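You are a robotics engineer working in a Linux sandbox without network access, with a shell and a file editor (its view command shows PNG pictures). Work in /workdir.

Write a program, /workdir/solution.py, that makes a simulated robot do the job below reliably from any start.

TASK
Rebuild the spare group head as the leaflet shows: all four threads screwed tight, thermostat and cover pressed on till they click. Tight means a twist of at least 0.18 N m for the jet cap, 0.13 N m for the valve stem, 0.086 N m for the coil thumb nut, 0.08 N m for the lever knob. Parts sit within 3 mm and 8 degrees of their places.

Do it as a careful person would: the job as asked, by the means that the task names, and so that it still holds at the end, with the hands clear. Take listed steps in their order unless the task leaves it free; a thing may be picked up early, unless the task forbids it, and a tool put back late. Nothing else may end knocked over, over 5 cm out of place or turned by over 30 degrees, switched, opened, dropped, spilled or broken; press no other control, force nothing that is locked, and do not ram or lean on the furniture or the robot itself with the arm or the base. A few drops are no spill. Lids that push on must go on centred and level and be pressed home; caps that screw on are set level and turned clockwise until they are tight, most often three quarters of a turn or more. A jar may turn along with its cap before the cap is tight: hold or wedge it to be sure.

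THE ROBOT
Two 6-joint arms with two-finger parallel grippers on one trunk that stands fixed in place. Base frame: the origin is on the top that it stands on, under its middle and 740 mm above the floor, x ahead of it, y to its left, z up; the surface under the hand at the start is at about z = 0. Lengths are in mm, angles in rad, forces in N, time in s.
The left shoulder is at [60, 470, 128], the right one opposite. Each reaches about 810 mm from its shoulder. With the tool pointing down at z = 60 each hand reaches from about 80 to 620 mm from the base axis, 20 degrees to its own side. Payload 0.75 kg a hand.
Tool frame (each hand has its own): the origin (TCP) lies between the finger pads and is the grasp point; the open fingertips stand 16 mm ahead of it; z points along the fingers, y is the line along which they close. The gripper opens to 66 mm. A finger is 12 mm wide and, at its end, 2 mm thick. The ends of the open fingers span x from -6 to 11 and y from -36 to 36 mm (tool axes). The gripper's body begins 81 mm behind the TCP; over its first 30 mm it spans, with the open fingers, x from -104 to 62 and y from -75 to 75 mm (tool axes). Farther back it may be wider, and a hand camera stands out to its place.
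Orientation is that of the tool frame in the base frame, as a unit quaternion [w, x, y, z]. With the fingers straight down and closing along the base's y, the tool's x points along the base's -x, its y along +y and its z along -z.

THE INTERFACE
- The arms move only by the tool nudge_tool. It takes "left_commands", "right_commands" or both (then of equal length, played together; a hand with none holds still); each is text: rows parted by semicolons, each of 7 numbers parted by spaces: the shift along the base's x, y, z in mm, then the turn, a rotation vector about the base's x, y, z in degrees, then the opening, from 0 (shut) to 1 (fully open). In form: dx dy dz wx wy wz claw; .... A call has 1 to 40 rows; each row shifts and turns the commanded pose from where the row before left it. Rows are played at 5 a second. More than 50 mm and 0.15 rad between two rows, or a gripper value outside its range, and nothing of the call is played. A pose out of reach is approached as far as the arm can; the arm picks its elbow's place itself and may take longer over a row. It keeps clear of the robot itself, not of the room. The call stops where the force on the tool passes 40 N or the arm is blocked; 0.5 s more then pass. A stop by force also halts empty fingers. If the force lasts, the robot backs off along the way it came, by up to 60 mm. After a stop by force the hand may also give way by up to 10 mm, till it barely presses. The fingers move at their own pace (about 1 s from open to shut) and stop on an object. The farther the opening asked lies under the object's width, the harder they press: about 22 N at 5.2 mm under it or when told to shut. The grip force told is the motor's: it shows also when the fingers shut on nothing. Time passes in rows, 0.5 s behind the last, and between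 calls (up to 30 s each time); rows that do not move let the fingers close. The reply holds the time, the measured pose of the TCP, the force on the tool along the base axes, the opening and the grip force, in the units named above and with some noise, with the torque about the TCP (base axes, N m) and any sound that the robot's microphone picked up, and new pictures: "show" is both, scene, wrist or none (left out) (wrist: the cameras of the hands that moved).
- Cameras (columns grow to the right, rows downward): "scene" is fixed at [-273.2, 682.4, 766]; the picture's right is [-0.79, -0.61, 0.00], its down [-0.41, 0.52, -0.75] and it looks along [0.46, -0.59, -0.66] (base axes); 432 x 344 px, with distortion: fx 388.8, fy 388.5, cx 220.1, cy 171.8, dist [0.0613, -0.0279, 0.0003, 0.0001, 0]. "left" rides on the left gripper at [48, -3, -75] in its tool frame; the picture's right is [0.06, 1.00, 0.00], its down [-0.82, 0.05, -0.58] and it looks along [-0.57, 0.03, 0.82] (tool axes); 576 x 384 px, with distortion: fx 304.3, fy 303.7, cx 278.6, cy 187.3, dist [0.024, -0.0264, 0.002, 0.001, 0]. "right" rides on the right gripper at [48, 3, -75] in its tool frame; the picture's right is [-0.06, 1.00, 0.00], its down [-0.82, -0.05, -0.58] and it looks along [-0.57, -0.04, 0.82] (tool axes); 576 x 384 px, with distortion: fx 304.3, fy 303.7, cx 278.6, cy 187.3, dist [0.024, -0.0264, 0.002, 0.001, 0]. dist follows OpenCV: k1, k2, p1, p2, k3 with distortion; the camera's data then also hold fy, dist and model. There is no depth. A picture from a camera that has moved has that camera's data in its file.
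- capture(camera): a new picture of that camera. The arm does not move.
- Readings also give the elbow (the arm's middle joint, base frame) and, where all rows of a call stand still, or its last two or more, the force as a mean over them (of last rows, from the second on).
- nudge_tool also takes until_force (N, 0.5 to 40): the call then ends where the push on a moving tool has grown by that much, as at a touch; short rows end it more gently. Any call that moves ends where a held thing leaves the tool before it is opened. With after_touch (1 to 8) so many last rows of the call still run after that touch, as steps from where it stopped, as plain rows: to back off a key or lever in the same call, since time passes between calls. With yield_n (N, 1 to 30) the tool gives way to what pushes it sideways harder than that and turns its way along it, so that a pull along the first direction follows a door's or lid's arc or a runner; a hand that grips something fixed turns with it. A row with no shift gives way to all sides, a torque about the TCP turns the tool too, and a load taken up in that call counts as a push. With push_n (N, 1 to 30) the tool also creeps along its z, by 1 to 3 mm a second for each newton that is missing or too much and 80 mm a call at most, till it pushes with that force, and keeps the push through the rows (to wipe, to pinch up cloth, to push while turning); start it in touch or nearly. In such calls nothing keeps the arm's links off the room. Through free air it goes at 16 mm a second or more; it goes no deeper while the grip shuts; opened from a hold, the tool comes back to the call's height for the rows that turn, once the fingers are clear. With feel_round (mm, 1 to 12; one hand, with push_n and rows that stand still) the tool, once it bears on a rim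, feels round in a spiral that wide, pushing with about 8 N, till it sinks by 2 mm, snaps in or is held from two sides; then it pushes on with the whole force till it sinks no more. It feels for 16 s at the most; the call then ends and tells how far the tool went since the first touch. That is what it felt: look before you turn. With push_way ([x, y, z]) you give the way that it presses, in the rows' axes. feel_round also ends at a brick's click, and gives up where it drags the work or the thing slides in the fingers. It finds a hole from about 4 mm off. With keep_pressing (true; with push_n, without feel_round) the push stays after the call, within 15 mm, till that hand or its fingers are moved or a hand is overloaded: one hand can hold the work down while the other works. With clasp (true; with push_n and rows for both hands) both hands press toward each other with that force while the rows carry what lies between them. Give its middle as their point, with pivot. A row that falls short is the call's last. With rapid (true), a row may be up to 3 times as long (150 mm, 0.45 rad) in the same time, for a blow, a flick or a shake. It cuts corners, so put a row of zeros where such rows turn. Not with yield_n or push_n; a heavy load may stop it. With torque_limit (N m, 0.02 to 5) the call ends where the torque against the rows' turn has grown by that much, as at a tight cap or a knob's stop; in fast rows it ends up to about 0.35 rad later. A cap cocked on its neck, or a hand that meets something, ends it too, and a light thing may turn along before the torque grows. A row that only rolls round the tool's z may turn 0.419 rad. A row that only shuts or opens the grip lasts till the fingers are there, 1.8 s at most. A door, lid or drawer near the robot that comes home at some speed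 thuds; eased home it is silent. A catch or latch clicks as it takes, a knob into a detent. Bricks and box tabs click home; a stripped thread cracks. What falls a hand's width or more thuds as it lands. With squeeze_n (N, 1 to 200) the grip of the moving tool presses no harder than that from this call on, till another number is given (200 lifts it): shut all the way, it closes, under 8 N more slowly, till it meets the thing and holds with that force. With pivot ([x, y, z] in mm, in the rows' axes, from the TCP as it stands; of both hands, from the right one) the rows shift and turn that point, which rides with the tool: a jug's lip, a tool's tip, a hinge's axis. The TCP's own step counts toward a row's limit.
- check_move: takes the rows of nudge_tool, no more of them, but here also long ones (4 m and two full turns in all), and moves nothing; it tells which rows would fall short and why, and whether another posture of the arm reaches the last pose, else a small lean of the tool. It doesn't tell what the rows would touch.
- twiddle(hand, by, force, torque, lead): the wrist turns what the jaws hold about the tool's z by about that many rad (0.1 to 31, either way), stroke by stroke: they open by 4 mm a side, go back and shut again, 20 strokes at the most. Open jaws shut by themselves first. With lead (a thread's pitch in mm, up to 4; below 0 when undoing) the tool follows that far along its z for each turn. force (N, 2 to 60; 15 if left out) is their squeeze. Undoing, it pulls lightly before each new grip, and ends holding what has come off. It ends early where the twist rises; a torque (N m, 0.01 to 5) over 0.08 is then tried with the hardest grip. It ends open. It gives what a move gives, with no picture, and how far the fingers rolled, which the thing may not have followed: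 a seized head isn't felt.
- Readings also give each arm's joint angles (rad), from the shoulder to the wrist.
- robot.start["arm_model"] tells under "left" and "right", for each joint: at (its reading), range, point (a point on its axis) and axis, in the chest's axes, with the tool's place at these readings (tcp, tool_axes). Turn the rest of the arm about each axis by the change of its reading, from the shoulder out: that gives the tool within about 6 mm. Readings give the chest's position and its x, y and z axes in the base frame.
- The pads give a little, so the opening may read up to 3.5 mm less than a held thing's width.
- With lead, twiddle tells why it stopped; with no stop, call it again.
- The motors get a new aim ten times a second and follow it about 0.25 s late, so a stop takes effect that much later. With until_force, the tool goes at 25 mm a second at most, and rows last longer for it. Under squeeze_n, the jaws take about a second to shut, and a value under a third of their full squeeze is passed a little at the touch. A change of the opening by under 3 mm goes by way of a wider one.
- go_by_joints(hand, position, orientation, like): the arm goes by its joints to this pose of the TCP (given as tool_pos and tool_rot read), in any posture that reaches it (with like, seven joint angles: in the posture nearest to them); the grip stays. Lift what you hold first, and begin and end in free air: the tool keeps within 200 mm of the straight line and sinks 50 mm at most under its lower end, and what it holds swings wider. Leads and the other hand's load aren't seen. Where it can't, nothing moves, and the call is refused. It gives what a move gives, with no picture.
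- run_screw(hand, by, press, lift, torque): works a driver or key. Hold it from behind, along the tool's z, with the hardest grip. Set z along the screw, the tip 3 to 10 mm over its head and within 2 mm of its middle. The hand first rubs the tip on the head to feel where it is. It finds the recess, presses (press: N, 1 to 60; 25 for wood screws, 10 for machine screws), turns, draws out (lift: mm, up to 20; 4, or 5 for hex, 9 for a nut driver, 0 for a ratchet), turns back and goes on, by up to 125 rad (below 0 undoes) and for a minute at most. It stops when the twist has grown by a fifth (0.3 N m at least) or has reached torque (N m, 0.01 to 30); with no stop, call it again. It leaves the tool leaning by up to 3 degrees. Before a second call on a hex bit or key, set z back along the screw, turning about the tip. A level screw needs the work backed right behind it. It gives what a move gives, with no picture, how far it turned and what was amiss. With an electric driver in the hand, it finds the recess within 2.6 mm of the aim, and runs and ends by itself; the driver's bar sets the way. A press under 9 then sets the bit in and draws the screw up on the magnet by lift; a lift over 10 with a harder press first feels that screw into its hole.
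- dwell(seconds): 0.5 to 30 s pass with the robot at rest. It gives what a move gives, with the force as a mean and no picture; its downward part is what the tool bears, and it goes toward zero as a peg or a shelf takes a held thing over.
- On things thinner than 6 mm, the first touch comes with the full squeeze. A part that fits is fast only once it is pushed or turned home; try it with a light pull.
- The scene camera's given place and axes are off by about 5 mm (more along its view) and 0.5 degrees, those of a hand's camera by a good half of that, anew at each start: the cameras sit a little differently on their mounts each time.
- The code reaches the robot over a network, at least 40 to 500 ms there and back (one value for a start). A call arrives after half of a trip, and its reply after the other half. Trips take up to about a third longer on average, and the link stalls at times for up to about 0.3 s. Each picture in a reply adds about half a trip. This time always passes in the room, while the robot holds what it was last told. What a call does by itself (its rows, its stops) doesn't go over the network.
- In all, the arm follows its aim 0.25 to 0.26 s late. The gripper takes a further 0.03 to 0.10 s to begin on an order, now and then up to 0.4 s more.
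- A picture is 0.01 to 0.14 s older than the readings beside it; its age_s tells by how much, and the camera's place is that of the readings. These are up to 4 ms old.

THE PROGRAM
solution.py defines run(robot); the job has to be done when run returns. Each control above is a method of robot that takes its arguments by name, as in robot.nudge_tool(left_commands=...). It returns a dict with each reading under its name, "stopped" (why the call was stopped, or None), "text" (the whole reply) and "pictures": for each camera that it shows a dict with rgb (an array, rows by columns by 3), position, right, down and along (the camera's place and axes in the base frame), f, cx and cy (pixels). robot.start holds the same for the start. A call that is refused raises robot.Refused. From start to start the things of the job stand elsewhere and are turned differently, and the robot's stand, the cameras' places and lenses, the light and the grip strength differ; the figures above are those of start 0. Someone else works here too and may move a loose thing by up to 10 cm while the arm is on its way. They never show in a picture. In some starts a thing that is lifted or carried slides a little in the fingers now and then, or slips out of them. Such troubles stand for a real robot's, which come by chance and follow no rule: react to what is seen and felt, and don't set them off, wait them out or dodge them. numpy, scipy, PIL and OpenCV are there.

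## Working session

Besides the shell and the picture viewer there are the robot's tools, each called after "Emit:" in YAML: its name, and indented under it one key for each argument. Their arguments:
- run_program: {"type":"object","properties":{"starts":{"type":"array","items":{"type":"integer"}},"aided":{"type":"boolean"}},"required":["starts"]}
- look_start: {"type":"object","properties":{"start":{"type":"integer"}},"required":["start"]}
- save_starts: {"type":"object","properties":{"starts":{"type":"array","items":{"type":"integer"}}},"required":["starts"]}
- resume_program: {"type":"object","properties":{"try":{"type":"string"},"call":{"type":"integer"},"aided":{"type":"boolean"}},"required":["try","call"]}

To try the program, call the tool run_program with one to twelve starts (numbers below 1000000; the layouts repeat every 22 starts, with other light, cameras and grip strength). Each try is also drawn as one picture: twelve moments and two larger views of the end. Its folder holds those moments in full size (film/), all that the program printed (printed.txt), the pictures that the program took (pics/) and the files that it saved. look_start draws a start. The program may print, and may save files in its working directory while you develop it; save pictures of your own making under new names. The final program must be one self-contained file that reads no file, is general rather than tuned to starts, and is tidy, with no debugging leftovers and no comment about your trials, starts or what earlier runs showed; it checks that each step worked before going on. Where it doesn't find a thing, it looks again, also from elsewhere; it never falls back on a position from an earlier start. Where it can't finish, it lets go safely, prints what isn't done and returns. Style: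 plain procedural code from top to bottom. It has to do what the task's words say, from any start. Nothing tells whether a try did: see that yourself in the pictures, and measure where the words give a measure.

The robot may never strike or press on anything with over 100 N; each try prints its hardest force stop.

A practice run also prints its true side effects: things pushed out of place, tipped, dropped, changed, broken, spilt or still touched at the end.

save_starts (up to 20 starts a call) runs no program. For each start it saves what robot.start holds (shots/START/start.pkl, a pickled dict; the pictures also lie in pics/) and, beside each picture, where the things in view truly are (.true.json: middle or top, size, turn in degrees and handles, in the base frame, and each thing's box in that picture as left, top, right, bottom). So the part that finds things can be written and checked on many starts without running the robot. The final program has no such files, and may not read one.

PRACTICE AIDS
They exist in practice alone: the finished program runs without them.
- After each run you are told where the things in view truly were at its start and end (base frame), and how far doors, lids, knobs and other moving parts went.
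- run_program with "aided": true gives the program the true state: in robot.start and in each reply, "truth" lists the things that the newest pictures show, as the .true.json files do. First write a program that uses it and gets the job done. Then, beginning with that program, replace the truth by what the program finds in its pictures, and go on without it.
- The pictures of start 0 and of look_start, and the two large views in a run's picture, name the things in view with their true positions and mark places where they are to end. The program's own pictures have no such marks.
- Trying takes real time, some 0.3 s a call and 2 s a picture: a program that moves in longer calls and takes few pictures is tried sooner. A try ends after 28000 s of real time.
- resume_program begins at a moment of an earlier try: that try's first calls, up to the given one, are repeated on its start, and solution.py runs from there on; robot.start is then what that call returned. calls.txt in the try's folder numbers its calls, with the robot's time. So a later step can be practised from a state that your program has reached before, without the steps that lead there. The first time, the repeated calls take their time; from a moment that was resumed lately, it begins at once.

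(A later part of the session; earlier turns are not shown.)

```bash
cd /workdir; ls; wc -l src/*; cat mk.sh
```

```text
__pycache__
att.py
ba0.py
bias.py
bias2.py
calls.py
core.py
crops.py
df2.py
dim2.py
dim3.py
dim4.py
dimfit.py
dv.py
dv.sh
endz.py
endz2.py
fake.py
ffit.py
ffit2.py
geo.py
head_fit.pkl
jl.py
kfit.py
kin0.py
lib0.py
loose.py
lu.py
lv.sh
mat_fit.pkl
meas.py
mhead.py
mhead2.py
mk.sh
mkdrop.sh
mmat.py
mont.py
oan.py
obeneath.py
ocache.py
ocover.py
of.sh
of_base.txt
ofind.py
oflip.py
ojudge.py
olook.py
oplan.py
osock.py
osp.py
osr.py
pics
plot.py
reach.py
rep.py
retry.py
runs
sagfit.py
shots
show.py
slides.py
slips.py
solution.py
src
src_017
src_022
src_024
src_026
src_028
start0
t1.py
t2.py
t3.py
t4.py
t5.py
t6.py
t7.py
t8.py
t9.py
tr.py
tw.py
v
vis0.py
wash.py
wexp.py
x1.py
  188 src/a_head.py
  160 src/b_things.py
  123 src/c_filter.py
  207 src/d_vision.py
  128 src/dev.py
  318 src/e_motion.py
  305 src/f_find.py
  455 src/g_job.py
 1884 total
#!/bin/bash
# usage: mk.sh [final]   (dev script is read from stdin)
cd /workdir
cat src/[a-z]_*.py > core.py
if [ "$1" = final ]; then cp core.py solution.py; else cat core.py src/dev.py - > solution.py; fi
python3 -m py_compile solution.py && wc -l core.py
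```

```bash
cd /workdir; cat src/g_job.py
```

```text
# ---------------------------------------------------------------- handling

PITCH = 1.25            # of all four threads
SWING = 2.75            # how far the wrist rolls to either side
LEEWAY = 65.            # how far above its places a part is carried
WRIST_FRICTION = .08    # N m that the torque reading may hold beyond the true twist
STEEPEST = 52 * DEG     # how far the fingers may lean
LEANS = (0, 12, 18, 24, -12, -22)               # of the fingers against a part that stands ...
STRONG_LEANS = (33, 40, 45, 50, -33, -40, -45)  # ... and against one that lies


def home(name, height):
    return where('head') @ pose((*PARTS[name]['socket'], height), (0, 0, BODIES[name].get('swing', 0)))


def beneath(name):
    """The part that went on the same socket just before this one, if there is any."""
    earlier = itertools.takewhile(lambda other: other != name, PARTS)
    return [other for other in earlier if PARTS[other]['socket'] == PARTS[name]['socket']][-1:]


def in_head(name):
    """Where a part's foot is, measured from its socket and in height from the table."""
    return (inv(home(name, 0)) @ where(name))[:3, 3]


def seated(name):
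    """Whether a part sits upright in its place, or on the start of its thread."""
    spec, foot = PARTS[name], in_head(name)
    return (norm(foot[:2]) < 2.5 and -3 < foot[2] - spec['seat'] < spec.get('start', spec['seat']) - spec['seat'] + 2.5
            and tilt(where(name)) < 6 * DEG and (name in STATE['clicked'] or not spec.get('click')))


def grip_frame(name, turn, lean=0., ahead=0.):
    """The fingertips' frame in the part's own."""
    spec = PARTS[name]
    return (spin(turn) @ pose((0, spec.get('rim', 0), spec['grip'] + 3), (0, lean, 0)) @ DOWN @ pose((-ahead, 0, 3)))


def side_grasps(name, leans):
    """Grasps across a part's axis from all sides, at these leans (in degrees) of the fingers against that axis."""
    spec, now = PARTS[name], where(name)
    first, step = spec.get('flats', (0, 15))
    if abs(now[2, 2]) < .99 and step < 90:
        first = np.arctan2(now[2, 1], now[2, 0]) / DEG
    grasps = [grip_frame(name, turn * DEG, lean * DEG, 0 if 'rim' in spec else 2)
              for turn in first + np.arange(0, 360, step) for lean in leans]
    if 'waist' in spec and tilt(now) > 20 * DEG:
        return [rise(spec['waist'][1] - spec['grip']) @ grasp for grasp in grasps]
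    return grasps


def end_grasps(name):
    """Grasps from end to end."""
    return [rise(TOP[name] / 2) @ spin(turn * DEG) @ pose(turn=(side * np.pi / 2, 0, 0)) @ DOWN @ pose((-2, 0, 3))
            for turn in range(0, 360, 15) for side in (-1, 1) if 10 < TOP[name] < FULL_OPENING - 15]


def span(name, grasp):
    """How wide a part is between the fingers."""
    spec = PARTS[name]
    if abs(grasp[2, 1]) > .7:
        return TOP[name]
    return spec['waist'][0] if 'waist' in spec and grasp[2, 3] > spec['grip'] + 10 else spec['width']


def plan(hand, name, grasps, ends, limit):
    """The grasp and the end pose that the arm reaches and that leave the hand most room. Each end has its own cost."""
    things, start = obstacles(name), where(name)
    floor = floor_under(middle_of(name)[None])[0]

    def burden(frame, opening):
        slope = frame[2, 1]
        if -frame[2, 2] < np.cos(STEEPEST) or abs(slope) > .52:
            return np.inf
        tool = frame @ inv(FINGERTIPS)
        askew = ('crosswise' in PARTS[name]) * np.cos(heading(tool) - outward(hand, tool[:3, 3])) ** 2
        return (crowding(tool, opening, things) + 12.5 * tilt(tool @ DOWN) + 100 * slope ** 2 + 30 * askew
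                + max(strain(hand, tool), strain(hand, rise(LEEWAY) @ tool) / 2))

    starts, choices = [], []
    for grasp in grasps:
        opening = span(name, grasp) + 10
        tips = place(start @ grasp @ inv(FINGERTIPS), np.vstack(both_fingers(FINGER[:4], opening)))
        short = max(0, floor + 1 - tips[:, 2].min())
        grasp = grasp @ rise(-short / max(.6, -(start @ grasp)[2, 2]))
        poor = 2 * short ** 2 + 100 * max(0, short - TOP[name] / 2) ** 2 + 20 * (abs(grasp[2, 1]) > .7)
        starts.append((burden(start @ grasp, opening) + poor, grasp))
    for cost, grasp in sorted(starts, key=lambda choice: choice[0])[:60]:
        if cost < limit:
            extra, end = min(((more + burden(end @ grasp, span(name, grasp) + 6), end) for more, end in ends),
                             key=lambda choice: choice[0])
            choices += [(cost + extra + more, margin, grasp, end) for more, margin in ((0, 12), (15, 5), (60, 0))]
    for cost, margin, grasp, end in sorted(choices, key=lambda choice: choice[0]):
        tools = []
        for frame in (start, end):
            tool = frame @ grasp @ inv(FINGERTIPS)
            inward = pose(-margin * spin(outward(hand, tool[:3, 3]))[:3, 0]) @ rise(-margin)
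            tools += [rise(LEEWAY) @ tool, inward @ tool, rise(LEEWAY) @ tool]
        if cost < limit and reachable(hand, tools):
            return grasp, end
    return None, None


def above(frame, height):
    """A pose of the fingertips, drawn back upward without a shift along the line on which they close."""
    way = np.array([0, 0, 1]) - frame[2, 1] * frame[:3, 1]
    return pose(height * way / way[2]) @ frame


def come_down(hand, name, grasp):
    """Brings the open fingers round a part, which has to show where it is expected."""
    width = BODIES[name]['span'] = span(name, grasp)
    depth = pillars([name])[:, 3].max() - (where(name) @ grasp)[2, 3]
    travel(hand, above(where(name) @ grasp, depth + 22), berth=75 + 100 * tilt(where(name) @ grasp @ DOWN),
           opening=width + 30, show='wrist')
    if look(hand, anchor_of(name), name, NUDGED) < ABSENT:
        raise Trouble(f'the {name} is not where it was')
    goal = where(name) @ grasp
    steer(hand, above(goal, depth + 7), FINGERTIPS, ROUGH, opening=width + 10)
    settle(hand, above(goal, depth + 5), FINGERTIPS, 2, 4)
    for attempt in range(4):
        if not steer(hand, above(goal, .3), FINGERTIPS) and STATE['reply']['stopped']:
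            break
        if miss(hand, goal, FINGERTIPS)[2] < -1.2:
            steer(hand, goal, FINGERTIPS, FINE)
        error = miss(hand, goal, FINGERTIPS)
        if norm(error[:2]) < 1.5 + .3 * attempt and -1.2 - .7 * attempt < error[2] < 2:
            return
        steer(hand, above(goal, 9), FINGERTIPS)
    raise Trouble(f'the fingers did not get round the {name}')


def holds(hand, name):
    return -4 < ARMS[hand]['opening'] - BODIES[name]['span'] < 3 and ARMS[hand]['opening'] > .6


def pick(hand, name, grasp):
    anchor = anchor_of(name)
    come_down(hand, name, grasp)
    if anchor == name and middle_of(name)[2] < floor_under(middle_of(name)[None])[0] + 7.5:
        lower(hand, 2.5, FINGERTIPS)  # for a low part, the fingertips are set down on the surface
    fingers(hand, 0, squeeze_n=200)
    if not holds(hand, name):
        raise Trouble(f'the fingers missed the {name}')
    BODIES[name].update(origin=where(name), found=anchor == name, laid=[])
    attach(name, hand)
    contact = grasp @ pose((0, 0, -3))
    loosen(name, np.array([.3, 1, .2, 1.5 * DEG, 1 * DEG, .5 * DEG]), contact)
    inside, rows = BODIES[name]['pose'] @ contact, adjoint(inv(contact)) @ relative(name, hand)
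    measure(rows[[1, 3]], [-inside[1, 3], inside[1, 2]], [.15, (2 if 'rim' in PARTS[name] else .5) * DEG])
    loosen('head' if anchor == 'head' else 'mat', spread(.7, 0, 0, .2))
    lift(hand, 18, rest=0)


def watch(hand, name):
    """Looks at the head and at how the carried part sits in the fingers."""
    if ARMS[hand]['opening'] < .6:
        raise Trouble(f'the {name} slipped out of the fingers')
    return look(hand, 'head', name, IN_FINGERS * (1 if holds(hand, name) else np.array([2, 1, 5, 1, 2, 1])))


def pass_rim(hand, name, attempt):
    """Lowers the held part onto the rim of its socket. Tells whether it went past."""
    mouth = PARTS[name]['mouth']
    steer(hand, home(name, mouth + 7), BODIES[name]['pose'], ROUGH, show='wrist')
    if 'tight' in PARTS[name] and in_head(name)[2] < mouth + 1 and STATE['reply'][hand + '_ft_force'][2] < -8:
        return True  # the thread has already caught it
    watch(hand, name)
    carried = BODIES[name]['pose']
    if abs(in_head(name)[2] - mouth - 6) > 3 or tilt(where(name)) > 2 * DEG:
        steer(hand, home(name, mouth + 5), carried, ROUGH)
    aside = spin(2.4 * attempt)[:3, 0] * (attempt > 3)
    if not line_up(hand, pose(aside) @ home(name, mouth), carried):
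        return False
    lower(hand, in_head(name)[2] - mouth + 5, carried, rest=2)
    if in_head(name)[2] > mouth - 2:
        press(hand, 4, carried)
    return in_head(name)[2] < mouth - 2


def enter(hand, name):
    """Lowers the held part to its seat, or to the start of its thread. Tells whether it got there."""
    spec = PARTS[name]
    bottom, taken = spec.get('start', spec['seat']), BODIES[name]['pose']
    for attempt in range(8):
        if tilt(inv(taken) @ BODIES[name]['pose']) > 25 * DEG:  # it has swung round in the fingers
            break
        if pass_rim(hand, name, attempt):
            steer(hand, home(name, bottom - 1.5), BODIES[name]['pose'], pace=5, touch=True)
            if in_head(name)[2] < bottom + 4 or spec.get('click'):
                return True
        watch(hand, name)
        lift(hand, 14 + max(0, spec['mouth'] - in_head(name)[2]))
    return False


def click(hand, name):
    """Presses the held part ever harder until it is heard to click."""
    for force in (8, 12, 16, 20, 24):
        if STATE['heard'][-1:] != ['snap']:
            press(hand, force, BODIES[name]['pose'])
    return 'snap' in STATE['heard']


def insert(hand, name):
    spec, body = PARTS[name], BODIES[name]
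    leaning = tilt(body['pose'] @ DOWN)
    if spec['socket'] == LEVER and where(name)[1, 3] > where('head')[1, 3]:  # round the open jacket, not over it
        beside = home(name, 150)
        beside[:2, 3] = where('head')[:2, 3] + (105, -45)
        travel(hand, beside, body['pose'])
    travel(hand, home(name, max(spec['mouth'] + 20, spec.get('over', 0))), body['pose'],
           berth=spec.get('rim', 0) + 75 + 100 * leaning, show='wrist')
    if watch(hand, name) < ABSENT - .1:
        raise Trouble(f'the {name} does not show in the fingers as it should')
    for other in beneath(name):
        if body['found'] and showing(take_view(hand), other)[0] < ABSENT:
            STATE['strayed'].add(other)
            raise Trouble(f'the {other} is no longer in its place')
    STATE['heard'] = []
    if not enter(hand, name) or spec.get('click') and leaning < 30 * DEG and not click(hand, name):
        body['upside down'] = body['found']  # one that had to be looked for may have been taken by the wrong end
        raise Trouble(f'the {name} does not go home')
    ease(hand)


def release(hand, name):
    """Leaves a part in its place and checks that it shows there."""
    spec = PARTS[name]
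    fingers(hand, BODIES[name]['span'] + 7)
    put(name, 'head', inv(where('head')) @ home(name, spec.get('start', spec['seat'])), spread(.4, 1, .7, 3))
    withdraw(hand, name)
    if STATE['heard'][-1:] == ['snap']:
        STATE['clicked'].add(name)


def withdraw(hand, name):
    lift(hand, TOP[name] - PARTS[name]['grip'] + 14, rest=0)
    fingers(hand, 60, show='wrist')
    loosen('head', spread(.3, 0, 0, .2))
    if look(hand, 'head', name, spread(1.5, 4, 6, 3)) < 0 or not abs(in_head(name)[:2]).max() < 2.5:
        raise Trouble(f'the {name} does not show in its place')


def set_down(hand, name, frame):
    """Puts the held part down at a pose."""
    body = BODIES[name]
    carried, lowest = body['pose'], rise(TOP[name] * (min(where(name)[2, 2], frame[2, 2]) < -.5))
    travel(hand, rise(20) @ frame @ lowest, carried @ lowest, berth=130)
    settle(hand, rise(15) @ frame, carried, 1, 4)
    steer(hand, rise(-1) @ frame, carried, pace=4, touch=True)
    ease(hand)
    fingers(hand, body['span'] + 10)
    attach(name, None)
    body['laid'] = [frame @ flip(name) if body.pop('upside down', False) else frame]
    lift(hand, TOP[name] + 20)


def take_anew(hand, name, angle, squeeze):
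    """Opens, winds the wrist back to an angle and grips the part again on its axis."""
    ease(hand)
    fingers(hand, PARTS[name]['width'] + 7)
    roll(hand, angle)
    turn = heading(where(hand) @ DOWN) - heading(where(name))
    settle(hand, where(name) @ grip_frame(name, turn), FINGERTIPS, 2.2, 2, tries=4)
    fingers(hand, 0, squeeze_n=squeeze)
    if not holds(hand, name):
        raise Trouble(f'the fingers lost the {name} on its thread')


def tighten(hand, name):
    """Turns in small steps with the hardest grip. Tells whether the twist rose above what is asked for."""
    take_anew(hand, name, -.8, 200)
    wanted, readings = PARTS[name]['tight'] + WRIST_FRICTION, [0]
    for angle in np.arange(-.77, .8, .03):
        roll(hand, angle)
        readings.append(twist(hand))
        if min(readings[-2:]) > wanted:
            return True
    return np.sort(readings)[-3] > wanted


def screw(hand, name):
    """Turns a part down its thread, stroke by stroke, and tightens it."""
    spec, body = PARTS[name], BODIES[name]
    use(hand)
    put(name, 'head', pose((*spec['socket'], body.setdefault('height', spec['start']))), spread(.3, 1, .5, 3))
    come_down(hand, name, grip_frame(name, outward(hand, where(name)[:3, 3]) - heading(where(name))))
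    for _ in range(int((spec['start'] - spec['seat']) / PITCH) + 6):
        put(name, 'head', pose((*spec['socket'], body['height'])), spread(.3, 1, .5, 3))
        take_anew(hand, name, -SWING, 16)
        lower(hand, PITCH, FINGERTIPS, rest=0)
        free = roll(hand, SWING, torque_limit=.1)
        body['height'] = max(spec['seat'], body['height'] - PITCH * (wrist_angle(hand) + SWING) / (2 * np.pi))
        if not free and tighten(hand, name):
            break
    else:
        raise Trouble(f'the {name} does not tighten')
    ease(hand)
    fingers(hand, spec['width'] + 7)
    put(name, 'head', pose((*spec['socket'], body['height'])), spread(.3, 1, .5, 3))
    withdraw(hand, name)
    anchor_command(hand)
    if body['height'] > spec['seat'] + PITCH:
        raise Unfinished(f'the {name} binds on its thread')


# ---------------------------------------------------------------- the job

def stand_by(hand):
    side = -CLOCKWISE[hand]
    travel(hand, pose((200, 290 * side, 190)) @ spin(-side * 55 * DEG) @ DOWN, opening=FULL_OPENING)


def use(hand):
    """Gives the room over the head to one hand."""
    if STATE.get('working', hand) != hand:
        stand_by(STATE['working'])
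    STATE['working'] = hand


def survey():
    """Finds the head and the parts. The first guesses only say where to look."""
    for hand in HANDS:
        calibrate_mount(hand)
    for hand in HANDS:
        anchor_command(hand)
    add_body('mat', MAT, None, pose((140, 265, 0), (0, 0, -np.pi / 2)), spread(1, .1, .03, 1))
    add_body('head', HEAD, None, pose((155, 30, 0), (0, 0, -np.pi / 2)), spread(1, .1, .03, 1))
    for name, spec in PARTS.items():
        if spec['slot']:
            add_body(name, spec['shapes'], 'mat', pose(spec['slot']), spread(.3, .05, .3, .5))
    for name, spot in (('jacket', (220, -250)), ('cover', (62, -235))):
        add_body(name, PARTS[name]['shapes'], None, pose((*spot, MAT_TOP), (0, 0, -np.pi / 2)), spread(1, .1, .03, .01))
    use('right')
    head_found = locate('right', 'head', spread(25, 0, 0, 15), (280, 210))
    for name in ('jacket', 'cover'):
        if not locate('right', name, spread(20, 0, 0, 0), (260,)):
            STATE['strayed'].add(name)
    use('left')
    if not locate('left', 'mat', spread(20, 0, 0, 6), (300, 220)):
        STATE['strayed'].add('mat')
    if not locate('left', 'head', spread(0 if head_found else 40, 0, 0, 0 if head_found else 20), (280, 210)):
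        STATE['strayed'].add('head')


def free_spot(hand):
    return place(where('mat'), (-40, 115, MAT_TOP)) if hand == 'left' else place(where('head'), (70, 112, 0))


def clearing(hand, name):
    """Poses at a free spot, with their costs, from which a hand can take a part well: standing, or else lying.
    A ring would roll if it lay on its side, and a part that was laid down once already gains little by it."""
    spot, steady = free_spot(hand), norm(CORNERS[name][CORNERS[name][:, 2] < .5], axis=1).max() > 3.5
    useless = 300 * (TOP[name] < 10) + 150 * bool(BODIES[name].get('laid'))
    attitudes = [(0 if steady else 100, 0, 0)] + [(cost + useless, slant, side) for side in (-80, 80)
                                                  for cost, slant in ((40, 90), (60, 105), (80, 118))]
    return [(cost, pose(spot) @ resting(name, slant * DEG, outward(hand, spot) + side * DEG, turn * DEG))
            for cost, slant, side in attitudes for turn in range(0, 360, 90 if name == 'coil' and slant else 15)]


def bring(name):
    """Takes a part to its place. One that lies awkwardly is only put down where it can be taken better."""
    spec, standing = PARTS[name], tilt(where(name)) < 20 * DEG
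    first = spec.get('hand', 'left' if middle_of(name)[1] > -110 else 'right')
    BODIES[name]['swing'] = 0
    swings = range(0, 360, 360 if name == 'coil' and standing else spec.get('flats', (0, 30))[1])
    homes = [(8 * (swing > 0), home(name, spec['seat']) @ spin(swing * DEG)) for swing in swings]
    for hand in sorted(HANDS, key=lambda hand: hand != first):
        use(hand)
        grasps = side_grasps(name, LEANS if standing else LEANS + STRONG_LEANS)
        grasp, end = plan(hand, name, grasps, homes, 2000 if standing else 200)
        if grasp is not None:
            BODIES[name]['swing'] = heading(inv(where('head')) @ end)
            pick(hand, name, grasp)
            insert(hand, name)
            release(hand, name)
            return
        grasps = side_grasps(name, range(-165, 166, 15)) + end_grasps(name)
        grasp, end = plan(hand, name, grasps, clearing(hand, name), 2000)
        if grasp is not None:
            pick(hand, name, grasp)
            set_down(hand, name, end)
            STATE['strayed'].add(name)
            return
    raise Unfinished(f'the {name} is out of reach')


def let_go(name):
    """Frees the working hand: a part that it still holds is put back where it was taken, a ring flat on a free spot."""
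    hand, body = STATE['working'], BODIES[name]
    follow(hand, [], rest=3)
    if body['parent'] == hand and ARMS[hand]['opening'] > .6 and ARMS[hand]['claw'] == 0:
        lift(hand, 25)
        flat = pose(free_spot(hand)) @ spin(heading(where(name)))
        set_down(hand, name, flat if TOP[name] < 10 else body['origin'])
    else:
        if body['parent'] == hand:  # it fell a little way back along its path
            back = body['origin'][:3, 3] - where(name)[:3, 3]
            put(name, None, pose(back * min(1, 70 / norm(back))) @ where(name), np.full(6, 1e-4))
        fingers(hand, max(ARMS[hand]['opening'], body.get('span', 0) + 7))
        lift(hand, 40)
    anchor_command(hand)


def fit_part(name):
    """Works on a part until it is at home. After any trouble it is looked for afresh."""
    troubled = False
    for _ in range(20):
        try:
            if troubled:
                let_go(name)
            for anchor in sorted(STATE['strayed'] & {'mat', 'head'}):
                use('left')
                if not locate('left', anchor, spread(45, 0, 0, 12), (340, 280, 210)):
                    raise Unfinished(f'the {anchor} is nowhere to be seen')
            for other in STATE['strayed'].intersection(beneath(name)):
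                fit_part(other)
            if name in STATE['strayed']:
                find(name)
                STATE['strayed'].remove(name)
            troubled = False
            if not seated(name):
                bring(name)
            if seated(name):
                attach(name, 'head')
                if 'tight' in PARTS[name]:
                    screw(PARTS[name].get('driver', 'left'), name)
                return
        except Trouble as trouble:
            print(f'{name}: {trouble}')
            STATE['strayed'].add(name)
            troubled = True
    raise Unfinished(f'the {name} does not go into its place')


def run(robot):
    begin(robot)
    left = list(PARTS)
    try:
        survey()
        while left:
            fit_part(left[0])
            left.pop(0)
        print('The group head is rebuilt.')
    except (Trouble, Unfinished, robot.Refused) as reason:
        print(f'Stopped: {reason}. Not done: {", ".join(left)}.')
    try:
        if left:
            let_go(left[0])
        stand_by(STATE['working'])
    except (Trouble, robot.Refused) as reason:
        print(f'The {STATE["working"]} hand is not clear: {reason}.')
```

```bash
cd /workdir; cat src/f_find.py
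```

```text
# ---------------------------------------------------------------- looking and finding

ABSENT, FAINT, CLEAR = -.15, .03, .1   # how well a part shows that is surely gone, may be there, is surely there
IN_FINGERS = np.array([.7, .1, 4, 1 * DEG, 7 * DEG, 1 * DEG])  # how a part may slide, in the tool's axes
NUDGED = spread(2.5, 1, 2, 3)
# The middles of the patches of the table that can be searched.
TABLE = np.array([(x, y, 0) for x in (40, 160, 280, 400) for y in range(-590, 581, 130) if x < 400 or abs(y) > 300])


def family(anchor):
    """An anchor, what stands on it and what the hands hold."""
    return [name for name, body in BODIES.items()
            if body['shapes'] and (name == anchor or body['parent'] in (anchor, *HANDS))]


def anchor_of(name):
    return BODIES[name]['parent'] or name


def middle_of(name):
    return place(where(name), (0, 0, TOP.get(name, 0) / 2))


def flip(name):
    """Turns a part end for end."""
    return pose((0, 0, TOP[name]), (np.pi, 0, 0))


def unsettle(name, deviations):
    """Admits that a thing may have moved: in the tool's axes if it is held, else in those of the base."""
    held = BODIES[name]['parent'] in HANDS
    axes = where(BODIES[name]['parent']) @ rise(TIP - 3) if held else pose(middle_of(name))
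    loosen(name, deviations, inv(where(name)) @ axes)


def take_view(hand):
    if hand not in STATE['reply']['pictures']:
        follow(hand, [], show='wrist')
    return make_view(hand, STATE['reply']['pictures'][hand])


def look(hand, anchor, name, doubt):
    """Fits an anchor and its family to a new picture, and tells how well the named part shows.
    If it shows much better when it is allowed to have moved by the doubt, it has moved."""
    view, names, before = take_view(hand), family(anchor), snapshot()
    quality, amount = fit(view, names, [anchor] + [n for n in names if BODIES[n]['parent'] in HANDS])[anchor]
    if anchor not in PARTS and quality < CHANCE and amount > 100:
        restore(before)
        STATE['strayed'].add(anchor)
        raise Trouble(f'the {anchor} is not where it was')
    quality, before = showing(view, name)[0], snapshot()
    unsettle(name, doubt)
    fit(view, [name], [name])
    other = showing(view, name)[0]
    if other > max(quality + .18, FAINT):
        return other
    restore(before)
    return quality


def outward(hand, point):
    """The bearing of a point from a shoulder."""
    return np.arctan2(*(point[:2] - SHOULDER[hand][:2])[::-1])


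def lookouts(hand, target, distance, sides):
    """Takes the open hand, fingers down, to one side of a point after another, its camera aimed at that point."""
    for bearing in outward(hand, target) + np.array(sides) * DEG:
        tool = spin(bearing) @ DOWN
        camera = tool @ BODIES[hand + ' camera']['pose']
        sight = camera[:3, :3] @ (0, -.2, .98)
        tool[:3, 3] = target - distance * sight - camera[:3, 3]
        while crowding(rise(-12) @ tool, FULL_OPENING, obstacles()):
            tool[:3, 3] -= 15 * sight
        if strain(hand, tool) < 15 and reachable(hand, [rise(30) @ tool, tool]):
            travel(hand, tool @ FINGERTIPS, opening=FULL_OPENING, show='wrist')
            yield


def locate(hand, name, deviations, distances):
    """Finds a big thing whose place is only roughly known. It has to show well from each of these distances."""
    unsettle(name, deviations)
    for distance in distances:
        for _ in lookouts(hand, place(where(name), (0, 0, 30)), distance, (-45, 45, 0, 110, -110)):
            before, names = snapshot(), family(name)
            if fit(take_view(hand), names, [name])[name][0] > .42:
                break
            restore(before)
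        else:
            return False
    STATE['strayed'].discard(name)
    return True


def resting(name, slant, bearing, turn):
    """The pose in which a part touches a level surface, its middle over the origin and its top toward a bearing."""
    frame = spin(bearing) @ pose(turn=(0, slant, 0)) @ spin(turn) @ rise(-TOP[name] / 2)
    return rise(-place(frame, CORNERS[name])[:, 2].min()) @ frame


def resting_poses(name, slants, step):
    """Resting poses at these slants, with the top pointing all round, a step apart (in degrees)."""
    spec, period = PARTS[name], PARTS[name].get('flats', (0, 1))[1]
    return [resting(name, slant * DEG, heading(where('mat')) + bearing, turn * DEG)
            for slant in slants if slant <= 90 or not spec.get('alike')
            for bearing in np.linspace(0, 2 * np.pi, int(360 * np.sin(slant * DEG) / step) + 1, endpoint=False)
            for turn in np.arange(-period / 2, period / 2, 22.5 if period > 60 else 30)]


def explain(view):
    """Adds to a view which of its pixels and edges the known things do not account for."""
    names = [name for name, body in BODIES.items() if body['shapes']]
    seen, free = visible_edges(view, names, 2), np.ones(view['rgb'].shape[:2], np.uint8)
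    spots = np.rint(seen['spots']).astype(np.int32)
    free[spots[:, 1], spots[:, 0]] = 0
    for index in np.unique(seen['shape']):
        if np.ptp(seen['points'][seen['shape'] == index], axis=0).max() < 60:
            cv2.fillConvexPoly(free, cv2.convexHull(spots[seen['shape'] == index]), 0)
    free = cv2.erode(free, np.ones((4, 4), np.uint8))
    edge_maps(view, 0)
    edges = [cv2.GaussianBlur(layer * free, (0, 0), 1.5) for layer in view['maps'][0]]
    return dict(view, free=free, unexplained=np.pad(edges, ((0, 0), (1, 1), (1, 1))),
                angles=ARMS[view['hand']]['angles'], eye=where(view['camera']))


def covered(view, name, points):
    """The pixels that these points of a part span."""
    spots = pixels(view, place(inv(where(view['camera'])) @ where(name), points))
    return cv2.fillConvexPoly(0 * view['free'], cv2.convexHull(np.rint(spots).astype(np.int32)), 1)


def green_on_top(view, name):
    """How much more green a part shows toward its top than toward its foot, from -1 to 1."""
    if 'green' not in PARTS[name]:
        return 0.
    red, green, blue = view['rgb'].transpose(2, 0, 1).astype(float)
    tinted, corners = green > 1.15 * np.maximum(red, blue) + 3, CORNERS[name]
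    upper, lower = (covered(view, name, corners[side * (corners[:, 2] - PARTS[name]['green']) >= 0]) for side in (1, -1))
    top, foot = (tinted[area].sum() / (area.sum() + 10) for area in (upper > lower, lower > upper))
    return top - foot


def standing_out(view, name):
    """How much more than by chance the colours within a part's outline differ from all that lies round it."""
    mask = covered(view, name, CORNERS[name])
    near, far = (cv2.dilate(mask, np.ones((size, size), np.uint8)) for size in (7, 17))
    inside, around = (np.flatnonzero(area)[::area.sum() // 200 + 1] for area in (mask > 0, far > near))
    if min(len(inside), len(around)) < 20:
        return 0.
    colours = view['image'].reshape(-1, 3)
    gap = np.quantile(cdist(colours[inside], colours[around], 'sqeuclidean'), .04, axis=1)
    return np.mean(view['free'].flat[inside] * (gap / (gap + 36) - .45))


def match(view, name, frame, shifts):
    """How well a part's outline lies on unexplained edges when it is moved from a pose by each of these shifts."""
    shapes, eye = PARTS[name]['shapes'], place(inv(frame), view['eye'][:3, 3])
    rows = np.vstack([outline(shape, eye, 1.5 + CORNERS[name].max() / 20) for shape in shapes])
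    for shape in shapes:
        rows = rows[~hides(shape, eye, rows[:, :3])]
    rows, to_camera = rows[::len(rows) // 90 + 1], inv(view['eye'])
    spots, ahead = (pixels(view, place(to_camera @ frame, rows[:, :3] + step * rows[:, 3:6])) for step in (0, .1))
    angle = np.arctan2((ahead - spots)[:, 0], (spots - ahead)[:, 1])
    middles = pixels(view, place(to_camera, place(frame, rows[:, :3].mean(0)) + np.r_[np.zeros((1, 3)), shifts]))
    moves, (_, height, width) = np.rint(middles[1:] - middles[0]).astype(np.int32), view['unexplained'].shape
    u, v = ((np.rint(spots[:, k] + 1).astype(np.int32) + moves[:, k, None]).clip(0, size - 1)
            for k, size in enumerate((width, height)))
    layer = np.rint(angle * DIRECTIONS / np.pi).astype(np.int32) % DIRECTIONS
    shares = by_direction(np.c_[np.cos(angle), np.sin(angle)]) * rows[:, 6:]
    return (view['unexplained'].take((layer * height + v) * width + u) @ (shares / shares.sum(0))).min(1)


def candidates(name, views, tiles, cells, poses):
    """Of these poses, set at each cell of each tile, the few at which the views together most suggest a part."""
    found, best = [], []
    for tile in tiles:
        spots = cells + (*tile[:2], 0)
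        spots[:, 2] += floor_under(spots)
        middle = spots.mean(0)
        for rest in poses:
            score = sum(match(view, name, pose(middle) @ rest, spots - middle) for view in views)
            found.append((score.max(), pose(spots[score.argmax()]) @ rest))
    for _, frame in sorted(found, key=lambda item: -item[0])[:100]:
        ends = place(frame, [(0, 0, TOP[name] / 2 + side) for side in (-15, 15)])
        if all(norm(ends - other, axis=1).max() > 7 for other, _ in best):
            best.append((ends, frame))
    return [frame for _, frame in best[:6]]


def refine(name, views, frame, deviations):
    """Fits a part to several views, beginning at this pose. Tells how well it shows in all of them."""
    BODIES[name]['shapes'] = PARTS[name]['shapes']
    put(name, None, frame, np.full(6, 1e-4))
    unsettle(name, deviations)
    now = {hand: arm['angles'] for hand, arm in ARMS.items()}
    for searches, view in itertools.product(([name], []), views):
        ARMS[view['hand']]['angles'] = view['angles']
        fit(view, [name], searches)
    before, found = snapshot(), []
    for view in views:
        ARMS[view['hand']]['angles'] = view['angles']
        unsettle(name, spread(.7, .7, .3, .3))  # the views do not agree exactly
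        fit(view, [name])
        found.append((*showing(view, name), standing_out(view, name) + green_on_top(view, name)))
        restore(before)
    for hand, angles in now.items():
        ARMS[hand]['angles'] = angles
    quality, amount, contrast = np.transpose(found)
    ends = place(where(name), [(0, 0, 0), (0, 0, TOP[name])])
    sunk = max(0, (floor_under(ends) - ends[:, 2]).max() - 2.5)
    return (quality + .3 * contrast) @ amount / (amount.sum() + 50) - .05 * sunk


def doubtful(name):
    """Whether a part is believed to lie inside another thing, or close to one whose looks are not known."""
    corners, things = place(where(name), CORNERS[name]), obstacles(name)[:-len(KEEP_OUT)]
    inside = (cdist(corners[:, :2], things[:, :2]) < things[:, 2]) & (corners[:, 2:] < things[:, 3] - 1)
    return (inside.any(1).mean() > .45
            or any(norm(middle_of(name)[:2] - (x, y)) < radius + 15 for x, y, radius, _ in KEEP_OUT))


def choose(name, views, frames, centre, reach):
    """Puts a part where it shows best: at one of these poses, or else at home, in its slot or as it was laid down.
    Likely ways to rest are favoured. Tells how well it shows."""
    spec, laid, guesses = PARTS[name], BODIES[name].get('laid', []), []
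    for frame in frames + [other for other in laid if norm(other[:2, 3] - centre[:2]) < reach]:
        corners = place(frame, CORNERS[name])
        propped = corners[:, 2].min() > floor_under(corners).min() + 1
        standing = abs(frame[2, 2]) > .99 and TOP[name] > 10
        deviations = spread(2, 2 if propped else .3 + .04 * TOP[name], 2 if standing else 6, 10)
        contrary = any(frame[:3, 2] @ other[:3, 2] < -.7 for other in laid)
        guesses.append((frame, deviations, (1 + .25 * (frame[2, 2] > .99) + .15 * (not propped)) / (1 + .3 * contrary)))
    usual = [(home(name, spec.get('start', spec['seat'])), spread(.7, 3, 1.5, 2), 1.5)]
    if spec['slot']:
        usual.append((where('mat') @ pose(spec['slot']), spread(1, 1, 1.5, 5), 1.4))
    before, results = snapshot(), []
    usual = [guess for guess in usual if norm(guess[0][:2, 3] - centre[:2]) < reach]
    for index, (frame, deviations, liking) in enumerate(usual + guesses):
        quality = refine(name, views, frame, deviations)
        if index >= len(usual) and doubtful(name):
            quality /= 2
        results.append((quality * liking, quality, snapshot()))
        restore(before)
    _, quality, best = max(results, key=lambda result: result[0])
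    restore(best)
    return quality


def gather(name, centre, distance):
    """Pictures of a point from up to three sides, in which a missing part is to be looked for."""
    hand, views = 'left' if centre[1] > 0 else 'right', []
    use(hand)
    BODIES[name].update(shapes=[], parent=None)
    distance += 2 * CORNERS[name][:, 0].max()
    for _ in itertools.islice(lookouts(hand, centre, distance, (-110, 0, 110, 55, -55)), 3):
        view = take_view(hand)
        for anchor in ('mat', 'head'):
            before = snapshot()
            if fit(view, family(anchor), [anchor])[anchor][0] < CHANCE:
                restore(before)
        views.append(explain(view))
    return views


def grid(across, heights):
    return np.array(list(itertools.product(across, across, heights)), float)


def examine(name, spot):
    """Looks for a part round a spot, and then from near by at what seems to be it. Tells how well it shows."""
    centre = np.r_[spot[:2], floor_under(spot[None])]
    far = gather(name, centre, 210)
    if not far:
        return ABSENT
    tiles = [centre + tile for tile in grid(range(-100, 101, 50), [0]) if norm(tile) < 130]
    frames = candidates(name, far, tiles, grid(np.arange(-25, 25, 2.5), (0, 7)), resting_poses(name, (0, 90, 180), 21))
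    quality = choose(name, far, frames, centre, 200)
    if quality < FAINT:
        return quality
    first, centre = where(name), middle_of(name)
    near = gather(name, centre, 130)
    frames = candidates(name, near or far, [centre], grid(np.arange(-13.5, 14, 1.5), range(0, 22, 3)),
                        resting_poses(name, range(0, 181, 15), 17))
    return choose(name, far + near, [first, *frames] + [first @ flip(name)] * ('alike' not in PARTS[name]), centre, 40)


def find(name):
    """Looks for a part where it was last and then ever farther off. With no clear sight of it, the best one counts."""
    last, tried = middle_of(name), []
    distance = norm(TABLE - last, axis=1)
    for spot in np.r_[[last], TABLE[distance.argsort()[:24]]]:
        tried.append((examine(name, spot), where(name)))
        if tried[-1][0] > (FAINT if BODIES[name].get('laid') and norm(middle_of(name) - last) < 15 else CLEAR):
            return
    quality, frame = max(tried, key=lambda entry: entry[0])
    STATE['guesses'] += 1
    if quality < FAINT or STATE['guesses'] > 3:
        BODIES[name]['shapes'] = []
        raise Unfinished(f'the {name} is nowhere to be seen')
    BODIES[name]['shapes'] = PARTS[name]['shapes']
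    put(name, None, frame, spread(1, 1, 1.5, 1.5))
```

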